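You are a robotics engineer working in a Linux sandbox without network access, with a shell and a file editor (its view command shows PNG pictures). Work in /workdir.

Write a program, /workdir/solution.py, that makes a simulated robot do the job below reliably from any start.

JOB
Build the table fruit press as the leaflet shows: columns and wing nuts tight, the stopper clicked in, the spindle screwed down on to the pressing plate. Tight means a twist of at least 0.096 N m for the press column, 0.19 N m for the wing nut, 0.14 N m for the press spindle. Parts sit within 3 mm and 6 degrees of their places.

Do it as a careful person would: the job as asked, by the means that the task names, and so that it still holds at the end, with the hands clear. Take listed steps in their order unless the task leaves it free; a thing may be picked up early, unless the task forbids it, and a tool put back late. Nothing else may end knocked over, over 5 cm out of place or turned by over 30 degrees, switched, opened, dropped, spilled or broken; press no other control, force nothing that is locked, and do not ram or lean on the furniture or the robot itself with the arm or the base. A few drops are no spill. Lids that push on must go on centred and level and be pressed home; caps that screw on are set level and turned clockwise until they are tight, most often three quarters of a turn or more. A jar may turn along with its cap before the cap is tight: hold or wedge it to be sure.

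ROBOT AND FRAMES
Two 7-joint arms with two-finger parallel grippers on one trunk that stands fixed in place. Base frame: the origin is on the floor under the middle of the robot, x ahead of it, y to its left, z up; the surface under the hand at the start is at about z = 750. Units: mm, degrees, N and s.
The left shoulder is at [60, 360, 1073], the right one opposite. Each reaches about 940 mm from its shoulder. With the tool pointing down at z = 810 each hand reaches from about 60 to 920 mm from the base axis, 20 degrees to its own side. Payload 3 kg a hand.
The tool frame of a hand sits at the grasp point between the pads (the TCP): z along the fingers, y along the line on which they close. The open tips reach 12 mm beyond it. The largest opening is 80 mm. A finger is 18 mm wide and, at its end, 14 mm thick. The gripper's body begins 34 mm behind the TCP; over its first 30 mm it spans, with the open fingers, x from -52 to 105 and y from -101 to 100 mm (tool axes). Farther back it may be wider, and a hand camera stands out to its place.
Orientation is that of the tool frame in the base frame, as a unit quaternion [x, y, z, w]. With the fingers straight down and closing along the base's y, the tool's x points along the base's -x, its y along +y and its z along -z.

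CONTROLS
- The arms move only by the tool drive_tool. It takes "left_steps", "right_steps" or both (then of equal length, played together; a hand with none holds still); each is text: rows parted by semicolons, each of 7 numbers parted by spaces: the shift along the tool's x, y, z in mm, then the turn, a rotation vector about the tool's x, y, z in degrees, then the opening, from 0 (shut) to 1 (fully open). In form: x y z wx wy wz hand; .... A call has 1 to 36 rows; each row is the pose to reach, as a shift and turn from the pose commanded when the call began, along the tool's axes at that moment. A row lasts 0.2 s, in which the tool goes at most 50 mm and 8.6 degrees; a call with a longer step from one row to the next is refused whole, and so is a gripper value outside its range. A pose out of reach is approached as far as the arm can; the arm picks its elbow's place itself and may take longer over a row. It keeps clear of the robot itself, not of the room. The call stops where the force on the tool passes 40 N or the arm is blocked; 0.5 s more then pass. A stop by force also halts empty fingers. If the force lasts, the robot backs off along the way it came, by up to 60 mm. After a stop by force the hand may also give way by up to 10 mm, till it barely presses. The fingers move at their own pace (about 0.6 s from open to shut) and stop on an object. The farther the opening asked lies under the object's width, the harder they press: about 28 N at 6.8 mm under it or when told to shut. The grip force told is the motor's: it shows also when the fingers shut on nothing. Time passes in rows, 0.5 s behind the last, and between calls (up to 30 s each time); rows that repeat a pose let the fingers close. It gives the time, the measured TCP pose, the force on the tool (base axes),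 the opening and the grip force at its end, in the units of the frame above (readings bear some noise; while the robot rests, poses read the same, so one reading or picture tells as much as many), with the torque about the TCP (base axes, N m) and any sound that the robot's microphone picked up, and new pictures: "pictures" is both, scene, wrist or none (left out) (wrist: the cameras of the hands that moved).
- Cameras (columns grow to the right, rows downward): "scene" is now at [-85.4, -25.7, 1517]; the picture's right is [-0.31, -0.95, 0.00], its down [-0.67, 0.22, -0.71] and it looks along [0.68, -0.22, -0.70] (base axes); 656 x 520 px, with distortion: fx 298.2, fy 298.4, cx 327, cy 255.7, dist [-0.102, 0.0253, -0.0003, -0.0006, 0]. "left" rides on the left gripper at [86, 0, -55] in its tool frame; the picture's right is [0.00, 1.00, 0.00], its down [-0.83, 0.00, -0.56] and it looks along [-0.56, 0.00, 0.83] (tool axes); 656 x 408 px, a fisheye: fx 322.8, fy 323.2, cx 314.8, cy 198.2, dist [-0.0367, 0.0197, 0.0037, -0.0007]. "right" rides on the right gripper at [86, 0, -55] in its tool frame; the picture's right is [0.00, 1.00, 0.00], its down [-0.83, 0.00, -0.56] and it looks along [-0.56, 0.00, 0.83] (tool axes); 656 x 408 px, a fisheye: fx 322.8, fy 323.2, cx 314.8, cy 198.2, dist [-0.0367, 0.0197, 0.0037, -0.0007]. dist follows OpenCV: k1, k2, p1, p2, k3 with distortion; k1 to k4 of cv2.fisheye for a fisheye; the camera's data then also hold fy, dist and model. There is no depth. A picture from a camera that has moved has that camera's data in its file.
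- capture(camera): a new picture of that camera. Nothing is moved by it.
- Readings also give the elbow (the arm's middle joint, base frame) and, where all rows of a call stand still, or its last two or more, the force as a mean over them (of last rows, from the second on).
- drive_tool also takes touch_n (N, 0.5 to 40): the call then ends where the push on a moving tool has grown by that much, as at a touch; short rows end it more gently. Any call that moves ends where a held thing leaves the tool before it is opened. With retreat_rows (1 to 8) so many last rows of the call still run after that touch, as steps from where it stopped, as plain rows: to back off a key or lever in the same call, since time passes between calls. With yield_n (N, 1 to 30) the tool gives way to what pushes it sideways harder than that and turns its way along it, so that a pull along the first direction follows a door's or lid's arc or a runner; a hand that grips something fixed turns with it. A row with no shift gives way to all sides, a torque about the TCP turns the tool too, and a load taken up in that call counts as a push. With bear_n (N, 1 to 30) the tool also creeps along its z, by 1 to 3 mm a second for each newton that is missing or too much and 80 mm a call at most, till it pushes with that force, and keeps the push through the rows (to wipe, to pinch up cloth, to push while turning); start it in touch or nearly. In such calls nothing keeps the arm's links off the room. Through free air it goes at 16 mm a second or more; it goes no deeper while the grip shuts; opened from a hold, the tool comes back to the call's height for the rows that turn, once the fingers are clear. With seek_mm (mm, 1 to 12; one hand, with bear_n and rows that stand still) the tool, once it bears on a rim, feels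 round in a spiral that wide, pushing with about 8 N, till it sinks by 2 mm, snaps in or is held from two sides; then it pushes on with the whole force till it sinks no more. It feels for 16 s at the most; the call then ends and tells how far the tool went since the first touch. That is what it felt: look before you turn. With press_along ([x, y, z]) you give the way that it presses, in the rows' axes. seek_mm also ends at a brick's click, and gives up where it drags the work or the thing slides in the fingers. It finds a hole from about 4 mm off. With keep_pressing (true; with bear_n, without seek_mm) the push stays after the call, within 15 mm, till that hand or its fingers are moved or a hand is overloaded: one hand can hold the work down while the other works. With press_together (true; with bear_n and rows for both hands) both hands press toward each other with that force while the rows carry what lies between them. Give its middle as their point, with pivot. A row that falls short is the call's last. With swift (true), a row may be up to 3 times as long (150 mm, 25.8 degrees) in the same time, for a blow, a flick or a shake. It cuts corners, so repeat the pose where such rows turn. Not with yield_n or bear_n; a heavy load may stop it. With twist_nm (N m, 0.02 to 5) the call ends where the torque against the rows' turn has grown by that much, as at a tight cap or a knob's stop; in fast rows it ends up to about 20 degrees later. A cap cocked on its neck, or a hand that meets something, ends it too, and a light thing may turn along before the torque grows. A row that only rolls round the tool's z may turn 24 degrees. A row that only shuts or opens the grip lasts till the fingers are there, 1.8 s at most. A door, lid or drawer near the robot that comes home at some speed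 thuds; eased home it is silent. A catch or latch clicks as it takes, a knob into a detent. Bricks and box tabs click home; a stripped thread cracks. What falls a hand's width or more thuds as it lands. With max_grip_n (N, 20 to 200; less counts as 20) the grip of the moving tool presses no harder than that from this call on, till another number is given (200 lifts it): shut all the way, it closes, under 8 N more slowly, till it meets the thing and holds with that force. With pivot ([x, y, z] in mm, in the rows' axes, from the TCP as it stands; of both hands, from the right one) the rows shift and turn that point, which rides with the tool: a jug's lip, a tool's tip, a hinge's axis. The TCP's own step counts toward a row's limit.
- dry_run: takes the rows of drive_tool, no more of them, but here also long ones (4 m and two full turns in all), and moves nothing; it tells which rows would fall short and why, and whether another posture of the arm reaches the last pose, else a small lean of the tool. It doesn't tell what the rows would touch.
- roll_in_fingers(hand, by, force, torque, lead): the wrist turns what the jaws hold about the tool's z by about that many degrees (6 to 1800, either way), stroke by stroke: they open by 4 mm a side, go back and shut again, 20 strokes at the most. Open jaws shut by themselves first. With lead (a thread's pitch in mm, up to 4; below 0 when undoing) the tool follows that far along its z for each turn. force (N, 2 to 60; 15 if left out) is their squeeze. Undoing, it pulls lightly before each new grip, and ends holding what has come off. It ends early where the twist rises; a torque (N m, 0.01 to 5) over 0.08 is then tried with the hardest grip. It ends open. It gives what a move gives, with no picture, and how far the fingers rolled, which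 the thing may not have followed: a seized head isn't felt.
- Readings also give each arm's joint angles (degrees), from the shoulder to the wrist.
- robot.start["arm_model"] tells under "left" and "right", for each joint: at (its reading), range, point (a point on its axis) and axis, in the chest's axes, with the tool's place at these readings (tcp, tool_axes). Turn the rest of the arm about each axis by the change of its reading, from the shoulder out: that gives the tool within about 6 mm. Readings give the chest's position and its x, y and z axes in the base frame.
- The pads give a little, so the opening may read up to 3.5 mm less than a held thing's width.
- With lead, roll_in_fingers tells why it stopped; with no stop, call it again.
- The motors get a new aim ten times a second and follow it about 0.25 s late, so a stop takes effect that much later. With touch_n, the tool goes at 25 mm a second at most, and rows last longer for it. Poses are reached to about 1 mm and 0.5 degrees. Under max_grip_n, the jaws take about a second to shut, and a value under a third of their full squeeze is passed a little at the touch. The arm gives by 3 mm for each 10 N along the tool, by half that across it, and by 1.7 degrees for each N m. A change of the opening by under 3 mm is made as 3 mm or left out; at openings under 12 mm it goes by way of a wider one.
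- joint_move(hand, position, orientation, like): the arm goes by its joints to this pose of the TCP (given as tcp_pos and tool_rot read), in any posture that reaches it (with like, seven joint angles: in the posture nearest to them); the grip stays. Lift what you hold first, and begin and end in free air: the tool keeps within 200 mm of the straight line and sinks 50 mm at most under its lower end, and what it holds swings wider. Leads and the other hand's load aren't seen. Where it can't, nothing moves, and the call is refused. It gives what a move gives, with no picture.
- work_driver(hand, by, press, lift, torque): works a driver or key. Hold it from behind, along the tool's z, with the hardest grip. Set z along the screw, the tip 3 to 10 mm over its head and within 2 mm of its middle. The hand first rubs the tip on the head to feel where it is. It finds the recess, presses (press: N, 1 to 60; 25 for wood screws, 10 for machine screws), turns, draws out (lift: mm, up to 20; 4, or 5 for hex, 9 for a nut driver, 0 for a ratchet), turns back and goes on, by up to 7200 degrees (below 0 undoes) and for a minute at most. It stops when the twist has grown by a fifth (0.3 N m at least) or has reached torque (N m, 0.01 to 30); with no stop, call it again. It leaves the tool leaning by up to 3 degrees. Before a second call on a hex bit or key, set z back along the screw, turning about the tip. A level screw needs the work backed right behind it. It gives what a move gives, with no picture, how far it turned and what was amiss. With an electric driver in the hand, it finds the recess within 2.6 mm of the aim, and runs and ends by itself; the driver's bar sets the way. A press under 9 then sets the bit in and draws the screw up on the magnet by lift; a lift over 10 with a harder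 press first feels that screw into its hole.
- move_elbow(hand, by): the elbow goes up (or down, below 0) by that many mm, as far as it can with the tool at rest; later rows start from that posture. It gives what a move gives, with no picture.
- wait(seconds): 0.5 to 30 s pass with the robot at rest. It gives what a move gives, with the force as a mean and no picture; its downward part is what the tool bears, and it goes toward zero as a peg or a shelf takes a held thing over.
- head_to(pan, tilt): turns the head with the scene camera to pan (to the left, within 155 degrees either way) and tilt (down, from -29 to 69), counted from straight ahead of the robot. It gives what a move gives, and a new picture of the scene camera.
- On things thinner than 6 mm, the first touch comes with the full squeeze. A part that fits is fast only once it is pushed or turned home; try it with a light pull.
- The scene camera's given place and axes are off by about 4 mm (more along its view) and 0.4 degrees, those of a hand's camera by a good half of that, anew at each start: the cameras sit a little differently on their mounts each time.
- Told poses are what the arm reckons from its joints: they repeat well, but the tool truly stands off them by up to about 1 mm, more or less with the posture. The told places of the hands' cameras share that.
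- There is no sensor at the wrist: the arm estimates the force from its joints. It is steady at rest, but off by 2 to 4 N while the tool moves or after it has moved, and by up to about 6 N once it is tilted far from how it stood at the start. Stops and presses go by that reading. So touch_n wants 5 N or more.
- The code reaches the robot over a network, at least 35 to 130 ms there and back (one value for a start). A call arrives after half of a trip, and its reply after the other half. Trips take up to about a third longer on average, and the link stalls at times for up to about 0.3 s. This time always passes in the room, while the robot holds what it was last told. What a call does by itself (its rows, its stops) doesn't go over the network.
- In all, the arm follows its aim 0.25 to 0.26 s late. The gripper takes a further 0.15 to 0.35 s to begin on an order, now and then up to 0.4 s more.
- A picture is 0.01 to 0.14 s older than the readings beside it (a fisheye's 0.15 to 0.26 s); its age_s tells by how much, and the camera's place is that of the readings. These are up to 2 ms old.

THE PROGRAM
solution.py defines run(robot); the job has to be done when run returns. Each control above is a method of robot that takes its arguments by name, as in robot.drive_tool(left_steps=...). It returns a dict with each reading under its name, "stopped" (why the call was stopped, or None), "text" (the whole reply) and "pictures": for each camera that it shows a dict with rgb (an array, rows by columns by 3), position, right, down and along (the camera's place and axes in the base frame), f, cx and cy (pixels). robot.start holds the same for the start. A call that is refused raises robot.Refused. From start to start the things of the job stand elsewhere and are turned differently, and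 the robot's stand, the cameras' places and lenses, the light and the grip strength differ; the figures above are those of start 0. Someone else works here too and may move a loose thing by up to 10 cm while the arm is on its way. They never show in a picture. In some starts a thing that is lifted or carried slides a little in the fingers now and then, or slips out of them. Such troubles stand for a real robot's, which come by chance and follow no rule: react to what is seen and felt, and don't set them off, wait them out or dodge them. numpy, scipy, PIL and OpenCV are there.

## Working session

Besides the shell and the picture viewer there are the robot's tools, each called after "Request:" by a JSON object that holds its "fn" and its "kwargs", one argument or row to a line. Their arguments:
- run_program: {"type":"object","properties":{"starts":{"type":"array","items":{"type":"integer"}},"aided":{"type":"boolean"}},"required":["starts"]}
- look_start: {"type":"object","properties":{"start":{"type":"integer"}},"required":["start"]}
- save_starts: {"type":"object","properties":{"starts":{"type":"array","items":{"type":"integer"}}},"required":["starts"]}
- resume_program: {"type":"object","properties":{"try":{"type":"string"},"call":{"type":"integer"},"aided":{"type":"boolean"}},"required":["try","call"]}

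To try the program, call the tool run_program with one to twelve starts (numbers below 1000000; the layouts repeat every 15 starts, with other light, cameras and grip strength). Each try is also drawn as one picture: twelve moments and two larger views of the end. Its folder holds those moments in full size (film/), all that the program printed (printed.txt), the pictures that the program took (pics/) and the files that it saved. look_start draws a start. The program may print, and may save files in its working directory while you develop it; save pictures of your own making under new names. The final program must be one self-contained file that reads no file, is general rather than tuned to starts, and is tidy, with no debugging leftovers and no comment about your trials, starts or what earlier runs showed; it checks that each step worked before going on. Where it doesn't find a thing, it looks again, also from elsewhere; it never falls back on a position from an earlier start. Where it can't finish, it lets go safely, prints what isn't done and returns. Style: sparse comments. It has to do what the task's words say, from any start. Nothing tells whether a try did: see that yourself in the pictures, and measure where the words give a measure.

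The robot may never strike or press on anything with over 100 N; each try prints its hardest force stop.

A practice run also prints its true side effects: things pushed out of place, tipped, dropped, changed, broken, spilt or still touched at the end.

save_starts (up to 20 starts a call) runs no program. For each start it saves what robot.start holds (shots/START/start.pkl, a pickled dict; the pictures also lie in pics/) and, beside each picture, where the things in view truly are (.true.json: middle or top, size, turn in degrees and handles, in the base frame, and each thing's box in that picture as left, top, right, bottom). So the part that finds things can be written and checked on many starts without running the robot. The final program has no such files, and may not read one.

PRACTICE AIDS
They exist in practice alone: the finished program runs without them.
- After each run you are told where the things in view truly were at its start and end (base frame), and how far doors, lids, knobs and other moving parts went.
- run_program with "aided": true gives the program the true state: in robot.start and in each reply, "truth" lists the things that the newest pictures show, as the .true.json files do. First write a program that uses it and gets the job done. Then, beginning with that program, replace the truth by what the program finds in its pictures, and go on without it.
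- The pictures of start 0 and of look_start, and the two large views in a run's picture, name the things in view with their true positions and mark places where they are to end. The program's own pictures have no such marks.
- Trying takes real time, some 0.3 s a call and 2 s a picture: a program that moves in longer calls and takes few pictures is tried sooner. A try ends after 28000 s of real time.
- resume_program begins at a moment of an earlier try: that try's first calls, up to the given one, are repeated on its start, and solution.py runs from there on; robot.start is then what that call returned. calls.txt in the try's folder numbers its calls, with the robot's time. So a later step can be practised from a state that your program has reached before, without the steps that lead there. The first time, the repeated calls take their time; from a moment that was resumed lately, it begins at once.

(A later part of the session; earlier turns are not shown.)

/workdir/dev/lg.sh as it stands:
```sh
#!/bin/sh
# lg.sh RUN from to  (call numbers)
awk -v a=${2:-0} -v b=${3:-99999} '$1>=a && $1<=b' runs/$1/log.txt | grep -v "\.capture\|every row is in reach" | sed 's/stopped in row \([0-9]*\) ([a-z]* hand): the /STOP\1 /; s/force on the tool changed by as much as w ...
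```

View /tmp/ev.png

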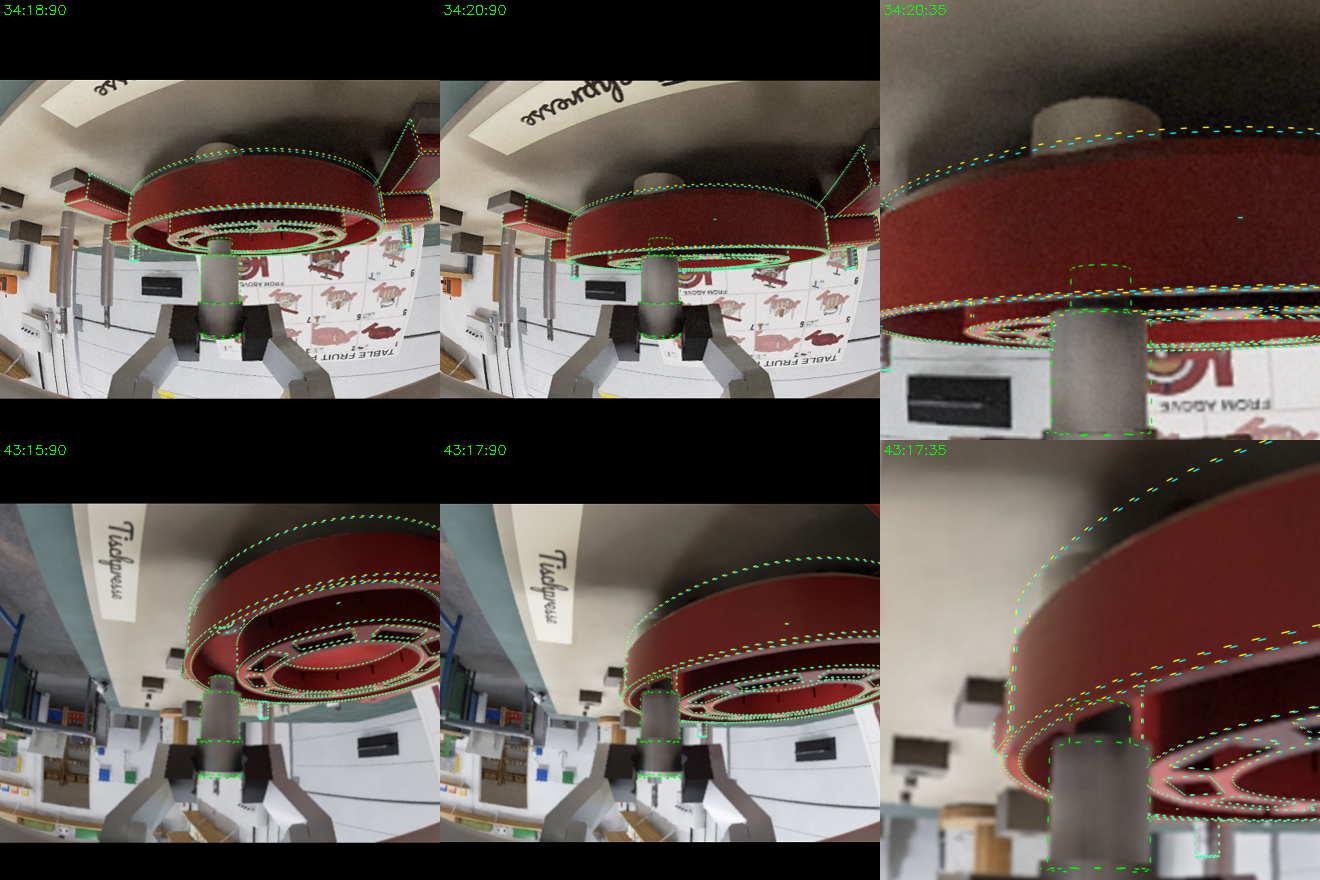

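```bash
cd /workdir; for r in 18 40; do echo == $r; W=215 sh dev/lg.sh 015_start$r 0 9999 | awk '/> screw spindle/{c++} c>=1' | grep -v "park/go" | head -$([ $r = 18 ] && echo 40 || echo 16); done
```

```text
== 18
 718 1024.0 > screw spindle
 719 1025.4 .r screw/fingers n2 [628.8 -161.1 972.4] L0 Y60 g31.8 F [-1 -1 -2] T-0.04 q [13, -5, -37] 
 720 1026.2 .r transfer/screw n1 [628.8 -161.1 972.3] L0 Y60 g31.8 F [-1 -1 -2] T-0.01 q [13, -5, -37] 
 721 1028.4 .r screw/stroke n7 [629.9 -161 971.7] L0 Y-26 g20.0 F [3 0 -1] T-0.08 q [3, -1, 45] 
 722 1029.6 .r screw/fingers n2 [629 -160.8 971.4] L0 Y-26 g31.8 F [0 0 -1] T-0.09 q [3, -1, 45] 
 723 1032.6 .r screw/wind_back n12 [628.9 -160.3 971.6] L0 Y154 g31.8 F [1 1 1] T-0.02 q [22, -8, -129] 
 724 1035.8 .r screw/stroke n11 [632.7 -162.1 970.1] L0 Y-26 g20.0 F [8 -1 -1] T-0.03 q [1, 0, 45] 
 725 1037.6 .r screw/fingers n2 [632.8 -162.2 970.1] L0 Y-26 g31.8 F [-1 0 -1] T-0.10 q [1, 0, 45] 
 726 1040.7 .r screw/wind_back n12 [629.1 -160.4 969.6] L0 Y154 g31.8 F [0 1 -1] T0.01 q [20, -7, -130] 
 727 1043.9 .r screw/stroke n11 [632.5 -162.3 967.7] L0 Y-26 g20.0 F [10 -2 0] T0.08 q [0, 0, 44] 
 728 1045.5 .r screw/fingers n2 [631.6 -162.2 967.5] L0 Y-26 g31.8 F [0 -1 -0] T-0.07 q [0, 0, 45] 
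 729 1048.5 .r screw/wind_back n12 [629.2 -160.4 969 ] L0 Y155 g31.8 F [0 0 -1] T-0.07 q [18, -7, -130] 
 730 1051.7 .r screw/stroke n11 [632 -161.8 966.3] L0 Y-26 g20.0 F [7 -2 -1] T-0.04 q [-1, 0, 44] 
 731 1053.3 .r screw/fingers n2 [632.1 -161.9 966.3] L0 Y-26 g31.8 F [-1 0 -1] T-0.09 q [-1, 0, 44] 
 732 1056.3 .r screw/wind_back n12 [629.1 -160.5 966.8] L0 Y155 g31.8 F [-1 0 1] T0.03 q [17, -6, -130] 
 733 1059.5 .r screw/stroke n11 [632.1 -162.1 964.3] L0 Y-26 g20.0 F [8 -1 -1] T-0.03 q [-2, 1, 44] 
 734 1061.3 .r screw/fingers n2 [632.2 -162.1 964.4] L0 Y-26 g31.8 F [-1 0 -1] T-0.06 q [-2, 1, 44] 
 735 1064.2 .r screw/wind_back n12 [629.4 -160.5 965 ] L0 Y154 g31.8 F [0 0 -1] T0.00 q [17, -6, -130] 
 736 1068.2 .r screw/stroke n15 [632.8 -162.3 962.7] L0 Y-19 g20.0 F [12 -1 -0] T-0.09 q [-2, 0, 37] 
 737 1069.4 .r screw/stroke n3 [632.6 -162.6 962.6] L0 Y-26 g20.0 F [9 0 -1] T0.02 q [-3, 1, 44] 
 738 1071.2 .r screw/fingers n2 [632.8 -162.6 962.6] L0 Y-26 g31.8 F [-1 0 -1] T0.03 q [-3, 1, 44] 
 739 1074.2 .r screw/wind_back n12 [625.9 -158.3 962.7] L0 Y155 g31.8 F [0 0 -0] T-0.03 q [16, -6, -130] 
 739 1074.2 PRINT spindle: the hand was stopped while it went back
 740 1075.2 .r free_hand/fingers n2 [625.8 -158.6 962.7] L0 Y154 g31.8 F [0 0 -0] T-0.05 q [16, -6, -130] 
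 741 1076.6 .r free_hand/back_off n4 [625.5 -158.8 997.7] L0 Y154 g31.8 F [0 -1 -2] T-0.20 q [17, -5, -131] 
 741 1076.6 > confirm spindle
 742 1076.6 EV131 inspect SPINDLE 0.44 [629.1 -160.8 888.9] t0.3 y-31 d[0 0 1.6] r[0.1 -0.2 -4.4] 
 742 1076.6 < confirm True 
 742 1076.6 > screw_on spindle
 744 1078.6 .r travel/go n5 [629.2 -161 986.5] L0 Y150 g31.8 F [-1 -1 1] T0.08 q [16, -5, -126] 
 745 1080.2 .r screw_on/feel n5 [629.2 -160.8 964 ] L0 Y150 g31.8 F [0 0 -1] T0.11 q [16, -6, -126] 
 745 1080.2 > screw spindle
 746 1084.2 .r screw/stroke n15 [632.6 -162.2 962.2] L0 Y-19 g19.2 F [12 1 -0] T0.06 q [-2, 0, 37] 
 747 1085.4 .r screw/stroke n3 [632.4 -162.4 962.1] L0 Y-26 g19.2 F [12 0 -0] T0.08 q [-3, 1, 44] 
 748 1087.4 .r screw/fingers n2 [632.6 -162.5 962.1] L0 Y-26 g32.2 F [0 0 0] T0.05 q [-3, 1, 44] 
 749 1090.4 .r screw/wind_back n12 [629.1 -161.1 963.3] L0 Y154 g32.2 F [-1 -1 -2] T0.14 q [16, -5, -130] 
 750 1094.4 .r screw/stroke n15 [632.2 -161.9 961.3] L1 Y-19 g19.2 F [12 1 -0] T-0.12 q [-3, 1, 37] 
 751 1095.6 .r screw/stroke n3 [632.1 -162.1 961.2] L0 Y-26 g19.2 F [12 0 1] T0.15 q [-4, 1, 44] 
 752 1097.6 .r screw/fingers n2 [632.3 -162.1 961.2] L0 Y-26 g32.2 F [0 0 0] T0.14 q [-4, 1, 43] 
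 753 1100.8 .r screw/wind_back n12 [629.1 -160.8 960 ] L0 Y154 g32.2 F [0 -1 -0] T-0.15 q [16, -5, -131] 
== 40
 661 937.4 > screw spindle
 662 938.8 .r screw/stroke n4 [630 -61.6 970.8] L0 Y-17 g20.0 F [-1 -1 11] T0.19 q [3, -1, 46] 
 663 940.6 .r screw/fingers n2 [630 -61.6 970.7] L0 Y-17 g32.0 F [-1 0 2] T0.23 q [3, -1, 46] 
 664 943.8 .r screw/wind_back n12 [630.1 -61.4 988.7] L1 Y163 g32.0 F [1 -1 5] T0.12 q [28, -13, -126] STOP12 force on the tool passed its limit at 44 N (the readings are from after th 
 664 943.8 PRINT spindle: the hand was stopped while it went back
 665 944.9 .r free_hand/fingers n2 [630 -61.4 988.7] L1 Y163 g32.0 F [1 -1 5] T0.12 q [28, -13, -126] 
 666 946.2 .r free_hand/back_off n4 [629 -60.6 1023.1] L1 Y163 g32.0 F [1 0 -1] T-0.07 q [28, -11, -127] 
 666 946.2 > confirm spindle
 667 946.2 EV126 inspect SPINDLE 0.43 [628.5 -61.6 900.4] t0.0 y60 d[0 0.1 6.1] r[0 0 77.2] 
 669 949.4 .r travel/go n11 [587.1 -102.4 1087.7] L0 Y45 g79.9 F [1 1 1] T0.09 q [19, -1, -17] 
 672 951.8 .r travel/go n8 [600 -11.9 1088.4] L0 Y-60 g79.9 F [0 -2 -0] T0.01 q [13, -4, 95] 
 673 951.8 EV127 inspect SPINDLE 0.40 [628.6 -61.6 900.1] t0.2 y60 d[0.1 0.1 5.8] r[-0.2 -0.1 77.2] 
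 673 951.8 < confirm False 
 673 951.8 PRINT spindle: it does not sit right
 673 951.8 > find spindle
 675 953.9 .r travel/go n5 [604.2 -18.8 1082.2] L0 Y-60 g79.9 F [0 0 1] T0.08 q [13, -4, 95] 
```

```bash
cd /workdir; for r in 37 42; do echo == $r; W=330 sh dev/lg.sh 015_start$r 0 9999 | awk '/> mount spindle/{c++} c>=1' | grep -v "park/go" | grep -A22 "LEG.*seat" | head -30; done; echo == 24;  W=400 sh dev/lg.sh 015_start24 0 9999 | grep -B7 -A14 "REFUSED" | head -40
```

```text
== 37
== 42
 866 1360.0 LEG right c0.1 [617 -364.2 837.5] L0 Y15 -> seat[632.3 -60.9 974.4] L0 Y75 grip[0 0 75] w19.5 short0
 866 1360.0 > pick spindle
 868 1363.0 .r travel/go n11 [617.1 -364.5 872.7] L0 Y15 g31.0 F [1 0 -0] T0.13 q [-26, 15, -26] 
 869 1363.0 EV129 fit:pick SPINDLE 0.00 [617.8 -364.6 762.5] t0.9 y-165 d[0.8 -0.4 0 ] r[0.4 0.8 -0.4] 
 869 1363.0 still True
 870 1363.9 .r pick/lower_round n1 [618.9 -365.5 861.4] L1 Y14 g31.0 F [-1 0 0] T0.10 q [-25, 16, -26] 
 871 1365.7 .r lower_round/feel n6 [619.1 -365.1 837.5] L1 Y14 g31.0 F [0 1 0] T0.22 q [-23, 18, -27] 
 872 1367.0 .r pick/fingers n2 [619.1 -365 837.3] L1 Y14 g20.0 F [0 1 0] T0.21 q [-23, 18, -27] 
 873 1368.0 .r transfer/pick n2 [618.9 -365.4 860.8] L1 Y14 g20.0 F [0 1 -0] T0.04 q [-25, 16, -26] 
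 873 1368.0 > put
 875 1371.9 .r travel/go n16 [632.3 -60.3 1002.8] L0 Y75 g20.0 F [0 0 -2] T0.09 q [-13, 5, -50] 
 876 1371.9 EV130 see_load SPINDLE 0.09 [632.4 -60.7 927.9] t0.2 y-105 d[0 0 0] r[0 0 0] 
 876 1371.9 EV131 fit:see_load BASE 0.00 [633.4 -61.2 761.5] t0.0 y1 d[1 -0.3 0 ] r[0 0 1] 
 877 1373.3 .r transfer/put n3 [633.3 -61.7 1006.3] L0 Y76 g20.0 F [-1 0 -1] T-0.02 q [-13, 4, -51] 
 878 1373.3 EV132 see_load SPINDLE 0.09 [633.4 -62.1 931.4] t0.2 y-104 d[0 0 0] r[0 0 0] 
 878 1373.3 EV133 fit:see_load BASE 0.00 [635.2 -61.2 761.5] t0.0 y0 d[1.8 0 0 ] r[0 0 -0.5] 
 879 1374.8 .r transfer/put n3 [635.6 -61.5 1019 ] L0 Y75 g20.0 F [-1 1 -0] T0.02 q [-13, 4, -50] 
 880 1374.8 EV134 see_load SPINDLE 0.09 [635.6 -61.8 944.1] t0.1 y-105 d[0 0 0] r[0 0 0] 
 880 1374.8 EV135 fit:see_load BASE 0.00 [636.6 -60.4 761.5] t0.0 y0 d[1.5 0.8 0 ] r[0 0 -0] 
 881 1376.6 .r transfer/put n5 [637.3 -60.6 1062.1] L0 Y75 g20.0 F [-1 2 -1] T0.09 q [-12, 4, -50] 
 881 1376.6 > enter
 882 1377.3 .r enter/align n1 [636.4 -60.4 1052.5] L0 Y72 g20.0 F [0 1 -2] T0.05 q [-13, 4, -47] 
 883 1379.3 .r enter/feel n7 [636.9 -60.6 1024.3] L0 Y72 g20.0 F [0 2 -1] T0.14 q [-12, 4, -47] 
== 24
 508 706.9 .r enter/align n3 [628.9 -62.4 924.2] L0 Y77 g15.3 F [-5 -5 19] T0.24 q [-1, 0, -49] 
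 509 707.7 .r enter/align n1 [628.6 -62.3 924.2] L0 Y77 g15.1 F [-1 -5 19] T0.29 q [-1, 0, -49] 
 510 708.7 .r enter/feel n4 [628.9 -62.5 924.3] L0 Y77 g15.1 F [0 -1 1] T0.15 q [-1, 0, -49] STOP2 touch
 510 708.7 < enter False left 22.8
 511 710.0 .r transfer/put n3 [629.2 -62.5 927.4] L0 Y77 g15.1 F [0 0 0] T0.07 q [-1, 0, -49] 
 512 710.0 EV116 see_load NUT 0.04 [630 -59.5 914.8] t19.6 y77 d[0.8 3.3 0.5] r[19 -4.5 0.1] 
 512 710.0 EV117 fit:see_load BASE 0.00 [627.4 -157.9 761.3] t0.0 y0 d[0 0 0] r[0 0 -0] 
 513 710.0 REFUSED drive_tool ['transfer', 'put'] row 5 steps farther than a row can; nothing moved {'right_steps': '3.646 -0.887 1.693 0.235 6.745 -0.783 0.000;7.292 -1.773 3.386 0.381 13.493 -1.561 0.000;10.938 -2.660 5.078 0.438 20.243 -2.329 0.000;14.584 -3.546 6.771 0.405 26.996 -3.080 0.000;14.584 -3.546 6.771 -0.587 19.543 1.515 0.000;14.584 -3.546 6.771 -0.587 19.543 1.515 0.000'}
 513 710.0 PRINT nut: row 5 steps farther than a row can; nothing moved
 513 710.0 > lay_down
 513 710.0 > put
 515 714.0 .r travel/go n12 [718.4 17.2 784.1] L20 Y90 g15.1 F [0 0 1] T-0.06 q [-2, -13, -51] 
 516 714.0 EV118 see_load NUT 0.09 [718.4 12.5 771.9] t19.6 y90 d[0 0 0] r[0 0 0] 
 517 715.9 .r lay_down/put n5 [717.4 16.4 784.4] L0 Y90 g15.1 F [0 1 0] T0.04 q [5, -6, -57] 
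 518 715.9 EV119 see_load NUT 0.09 [717.4 16.1 771.3] t0.2 y90 d[0 0 0] r[0 0 0] 
 518 715.9 > enter
 519 716.9 .r put/enter n1 [717.6 16.5 780.2] L0 Y90 g15.1 F [0 0 1] T0.05 q [5, -6, -57] 
 520 718.2 .r enter/feel n5 [717.6 16.5 774.4] L0 Y90 g15.1 F [-2 0 2] T0.19 q [5, -6, -57] STOP4 touch
 520 718.2 < enter True left -0.1
 521 719.6 .r let_go/fingers n2 [717.6 16.5 774.4] L0 Y90 g28.3 F [-1 0 1] T0.17 q [5, -6, -57] 
 522 721.0 .r let_go/back_off n4 [718 16.4 809.1] L0 Y90 g28.3 F [-1 0 0] T0.31 q [6, -6, -57] 
 523 722.0 .r free_hand/fingers n2 [718 16.4 809 ] L0 Y90 g28.3 F [-1 0 0] T0.30 q [6, -6, -57] 
```

```bash
cd /workdir; ls; wc -l src/*.py
```

```text
build.sh
dev
m_left.png
m_right.png
m_scene.png
mk.sh
pics
runs
shots
solution.py
src
src_ctx6
src_ctx7a
src_ctx8a
src_ctx9a
src_run015
start0
v.png
v2.png
v3.png
  260 src/10_motion.py
  143 src/20_shapes.py
  339 src/30_vision.py
  253 src/35_world.py
  256 src/40_plan.py
  578 src/50_job.py
 1829 total
```

```bash
cd /workdir; cat src/10_motion.py
```

```text
"""Builds the table fruit press in the order of its leaflet."""
import collections
import functools
import itertools

import cv2
import numpy as np
from scipy.ndimage import gaussian_filter1d
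from scipy.spatial.transform import Rotation

X, Y, Z = np.eye(3)
DOWN = np.diag([-1.0, 1.0, -1.0])
norm = np.linalg.norm


class Trouble(Exception):
    """A step went wrong and may be tried again after a new look."""


class Dropped(Trouble):
    """The part left the fingers."""


# ---------------------------------------------------------------- geometry

def turn(axis, degrees):
    return Rotation.from_rotvec(np.multiply(axis, degrees), degrees=True).as_matrix()


def rotvec(matrix):
    return Rotation.from_matrix(matrix).as_rotvec(degrees=True)


def dot(a, b):
    return (a * b).sum(-1)


def unit(vectors):
    return vectors / np.maximum(norm(vectors, axis=-1, keepdims=True), 1e-9)


def best_of(scored):
    return max(scored, key=lambda one: one[0])


def frame(at=(0, 0, 0), rot=np.eye(3)):
    pose = np.eye(4)
    pose[:3, :3], pose[:3, 3] = rot, at
    return pose


def inverse(pose):
    return frame(-pose[:3, :3].T @ pose[:3, 3], pose[:3, :3].T)


def carry(pose, points):
    """Points given in a pose's frame, or in that of each of many poses."""
    if pose.ndim > 2:
        return points @ pose[:, :3, :3].transpose(0, 2, 1) + pose[:, None, :3, 3]
    return np.asarray(points, float) @ pose[:3, :3].T + pose[:3, 3]


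def nudge(change):
    return frame(change[:3], turn(change[3:], 1))


def spun(pose, axis, degrees, about=(0, 0, 0)):
    """A pose turned about a line that is given in its own frame."""
    return pose @ frame(about, turn(axis, degrees)) @ frame(np.negative(about))


def moved(pose, shift):
    return frame(pose[:3, 3] + shift, pose[:3, :3])


def at_height(pose, z):
    return moved(pose, (z - pose[2, 3]) * Z)


def heading(degrees):
    return turn(Z, degrees)[:, 0]


def bearing(vector):
    return np.degrees(np.arctan2(vector[1], vector[0]))


def wrap(degrees, period=360):
    return (degrees + period / 2) % period - period / 2


def between(a, b):
    """The shortest rotation from direction a to direction b, as a rotation vector."""
    axis = np.cross(a, b)
    return axis * np.degrees(np.arctan2(norm(axis), np.dot(a, b))) / max(norm(axis), 1e-12)


def tilt(pose):
    return norm(between(pose[:3, 2], Z))


def downward(pose):
    return -pose[2, :3]


def upright(at, yaw):
    return frame(at, turn(Z, yaw) @ DOWN)


# ---------------------------------------------------------------- arms

class Arm:
    """One arm. Rows count from the commanded pose, so that pose is tracked as `aim`.

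    `load` is the part in the fingers, `hold` its pose in the tool's frame, `lens` the camera's mounting error.
    `shunned` are tool poses that went wrong.
    """

    def __init__(self, robot, side):
        self.robot, self.side = robot, side
        model = robot.start['arm_model'][side]
        self.shoulder = np.add(model['point'][0], robot.start['chest position'])
        self.mid_roll = np.sign(model['axis'][6][2]) * np.mean(model['range'][6])
        self.home = upright((380, np.copysign(540, self.shoulder[1]), 1100), 0)
        self.load = self.hold = self.first_hold = self.grasp = None
        self.lens, self.clicked, self.shunned = np.eye(4), False, []
        self.read(robot.start)
        self.aim, self.opening = self.pose, self.gap

    def read(self, reply):
        side = self.side
        self.pose = frame(reply[side + '_tcp_pos'], Rotation.from_quat(reply[side + '_tool_rot']).as_matrix())
        self.gap = reply[side + '_finger_gap']
        self.swivel, self.twist = reply[side + '_joint angles'][2], reply[side + '_ft_torque'][2]
        self.stopped = reply['stopped'] or ''
        self.clicked |= any(sound in str(reply.get('heard')) for sound in ('snap', 'click'))

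    def view(self):
        return View(self.robot.capture(camera=self.side)['pictures'][self.side], self.lens, self.gap)

    def posture(self, poses):
        """With the elbow up: the wrist's distance, its outward bend, its roll from the middle, and points in the arm."""
        x, y, z, at = np.moveaxis(poses[..., :3, :], -1, 0)
        hub = at - 207 * z - self.shoulder
        wrist = hub - 88 * unit(hub - dot(hub, z)[..., None] * z)
        far, out = norm(wrist, axis=-1), unit(wrist * [1, 1, 0])

        def sloping(angle):
            return out * np.cos(angle)[..., None] + Z * np.sin(angle)[..., None]

        slope = np.arcsin(wrist[..., 2] / far) - np.arccos(np.clip((far ** 2 + 393 ** 2 - 327 ** 2) / (786 * far), -1, 1))
        bend = np.degrees(np.arcsin(dot(z, sloping(slope + np.radians(78)))))
        forearm = sloping(np.maximum(slope - np.radians(12), np.arctan2(z[..., 2], dot(z, out)) + np.radians(15)))
        roll = wrap(np.degrees(np.arctan2(-dot(forearm, y), -dot(forearm, x))) - self.mid_roll)
        points = np.stack([hub + 60 * z, hub, wrist, wrist - 110 * sloping(slope), wrist - 220 * sloping(slope)], -2)
        return far, bend, roll, points + self.shoulder

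    def in_reach(self, pose):
        return moved(pose, 1.1 * max(0, self.posture(pose)[0] - 713) * unit((self.shoulder - pose[:3, 3]) * [1, 1, 0]))

    def split(self, pose):
        """Place, lean and yaw of a pose, the yaw wound as the wrist has to wind it."""
        lean = between(-Z, pose[:3, 2])
        yaw = bearing(-(turn(lean, 1).T @ pose[:3, 0]))
        wound = bearing(pose[:3, 3] - self.shoulder) + self.mid_roll + self.posture(pose)[2]
        return np.r_[pose[:3, 3], lean, wound + wrap(yaw - wound)]

    def steps(self, start, goals, step, degrees):
        poses, old = [], self.split(start)
        for goal in goals:
            new = self.split(goal)
            change = new - old
            count = max(1, int(np.ceil(max(norm(change[:3]) / step, norm(change[3:]) / degrees) - 1e-6)))
            states = [old + change * k / count for k in range(1, count + 1)]
            poses += [frame(state[:3], turn(state[3:6], 1) @ turn(Z, state[6]) @ DOWN) for state in states]
            old = new
        return poses

    def rows(self, poses, openings):
        lines, spin = [], np.zeros(3)
        for pose, opening in zip(poses, openings):
            step = inverse(self.aim) @ pose
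            short = rotvec(step[:3, :3])
            spin = min(short, short * (1 - 360 / max(norm(short), 1e-9)), key=lambda v: norm(v - spin))
            lines.append(' '.join('%.3f' % v for v in (*step[:3, 3], *spin, np.clip(opening / 80, 0, 1))))
        return {self.side + '_steps': ';'.join(lines)}

    def can_pass(self, goals):
        poses = self.steps(self.aim, goals, 150, 25)
        poses = poses if len(poses) <= 36 else self.steps(self.aim, goals, 300, 50)
        try:
            return 'fall short' not in self.robot.dry_run(**self.rows(poses, [self.opening] * len(poses)))['text']
        except self.robot.Refused:
            return True

    def check_load(self):
        if self.load and self.opening == 0 and ('left the tool' in self.stopped or self.gap < 0.4 * self.grasp.width):
            raise Dropped('it left the fingers')

    def drive(self, poses, openings, slack=4, **options):
        """Plays rows; tells whether the last one was reached."""
        if len(poses) > 36:
            return all(self.drive(poses[rows], openings[rows], slack, **options) for rows in (np.s_[:30], np.s_[30:]))
        self.read(self.robot.drive_tool(**self.rows(poses, openings), **options))
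        self.opening = openings[-1]
        miss = inverse(poses[-1]) @ self.pose
        reached = not self.stopped and max(norm(miss[:3, 3]), norm(rotvec(miss[:3, :3]))) < slack
        if 'on the row' in self.stopped and 'touch_n' in options:
            start, way = self.aim[:3, 3], unit(poses[-1][:3, 3] - self.aim[:3, 3])
            self.aim = moved(self.aim, way * dot(self.pose[:3, 3] - start, way))
        else:
            self.aim = poses[-1] if reached else self.pose
        self.check_load()
        return reached

    def move(self, goal, step=20, rest=0, **options):
        poses = self.steps(self.aim, [goal], step, 8) + [goal] * rest
        return self.drive(poses, [self.opening] * len(poses), **options)

    def shift(self, by, **options):
        return self.move(moved(self.aim, by), **options)

    def feel(self, by, newtons=6, step=4.5):
        """A guarded straight move; tells whether it touched."""
        return not self.shift(by, step=step, touch_n=newtons)

    def align(self, goal, point=(0, 0, 0)):
        """Goes to a pose, and on by what a point that rides with the tool then lacks."""
        self.move(goal, step=15)
        miss = carry(goal, point) - carry(self.pose, point)
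        if norm(miss[:2]) > 0.8:
            self.shift(miss * [1, 1, 0])

    def fingers(self, opening):
        self.drive([self.aim] * 2, [opening] * 2)

    def bear(self, newtons, **options):
        along = [float(v) for v in self.aim[:3, :3].T @ -Z]
        still = self.rows([self.aim] * 4, [self.opening] * 4)
        self.read(self.robot.drive_tool(**still, bear_n=newtons, press_along=along, **options))
        self.aim = self.pose if self.stopped else at_height(self.aim, self.pose[2, 3] - 0.3 * newtons)
        self.check_load()

    def rolled(self, start, degrees, sink, rate):
        """Rows that turn about the tool's own axis, clockwise from above when it points down."""
        count = int(np.ceil(abs(degrees) / rate))
        return [start @ frame(Z * sink * k / count, turn(Z, degrees * k / count)) for k in range(1, count + 1)]

    def raise_elbow(self):
        if abs(self.swivel) > 45 and self.pose[2, 2] < -0.98:
            self.read(self.robot.move_elbow(hand=self.side, by=300))
            self.aim = self.pose

    def unwind(self):
        """Goes home by the joints, into the posture of the start: the way out of a wound-up wrist."""
        self.move(self.in_reach(at_height(self.aim, max(self.aim[2, 3], 1080))), step=40)
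        self.read(self.robot.joint_move(hand=self.side, position=self.home[:3, 3].tolist(), orientation=[0, 1, 0, 0],
                                        like=self.robot.start[self.side + '_joint angles']))
        self.aim = self.pose
        self.check_load()
```

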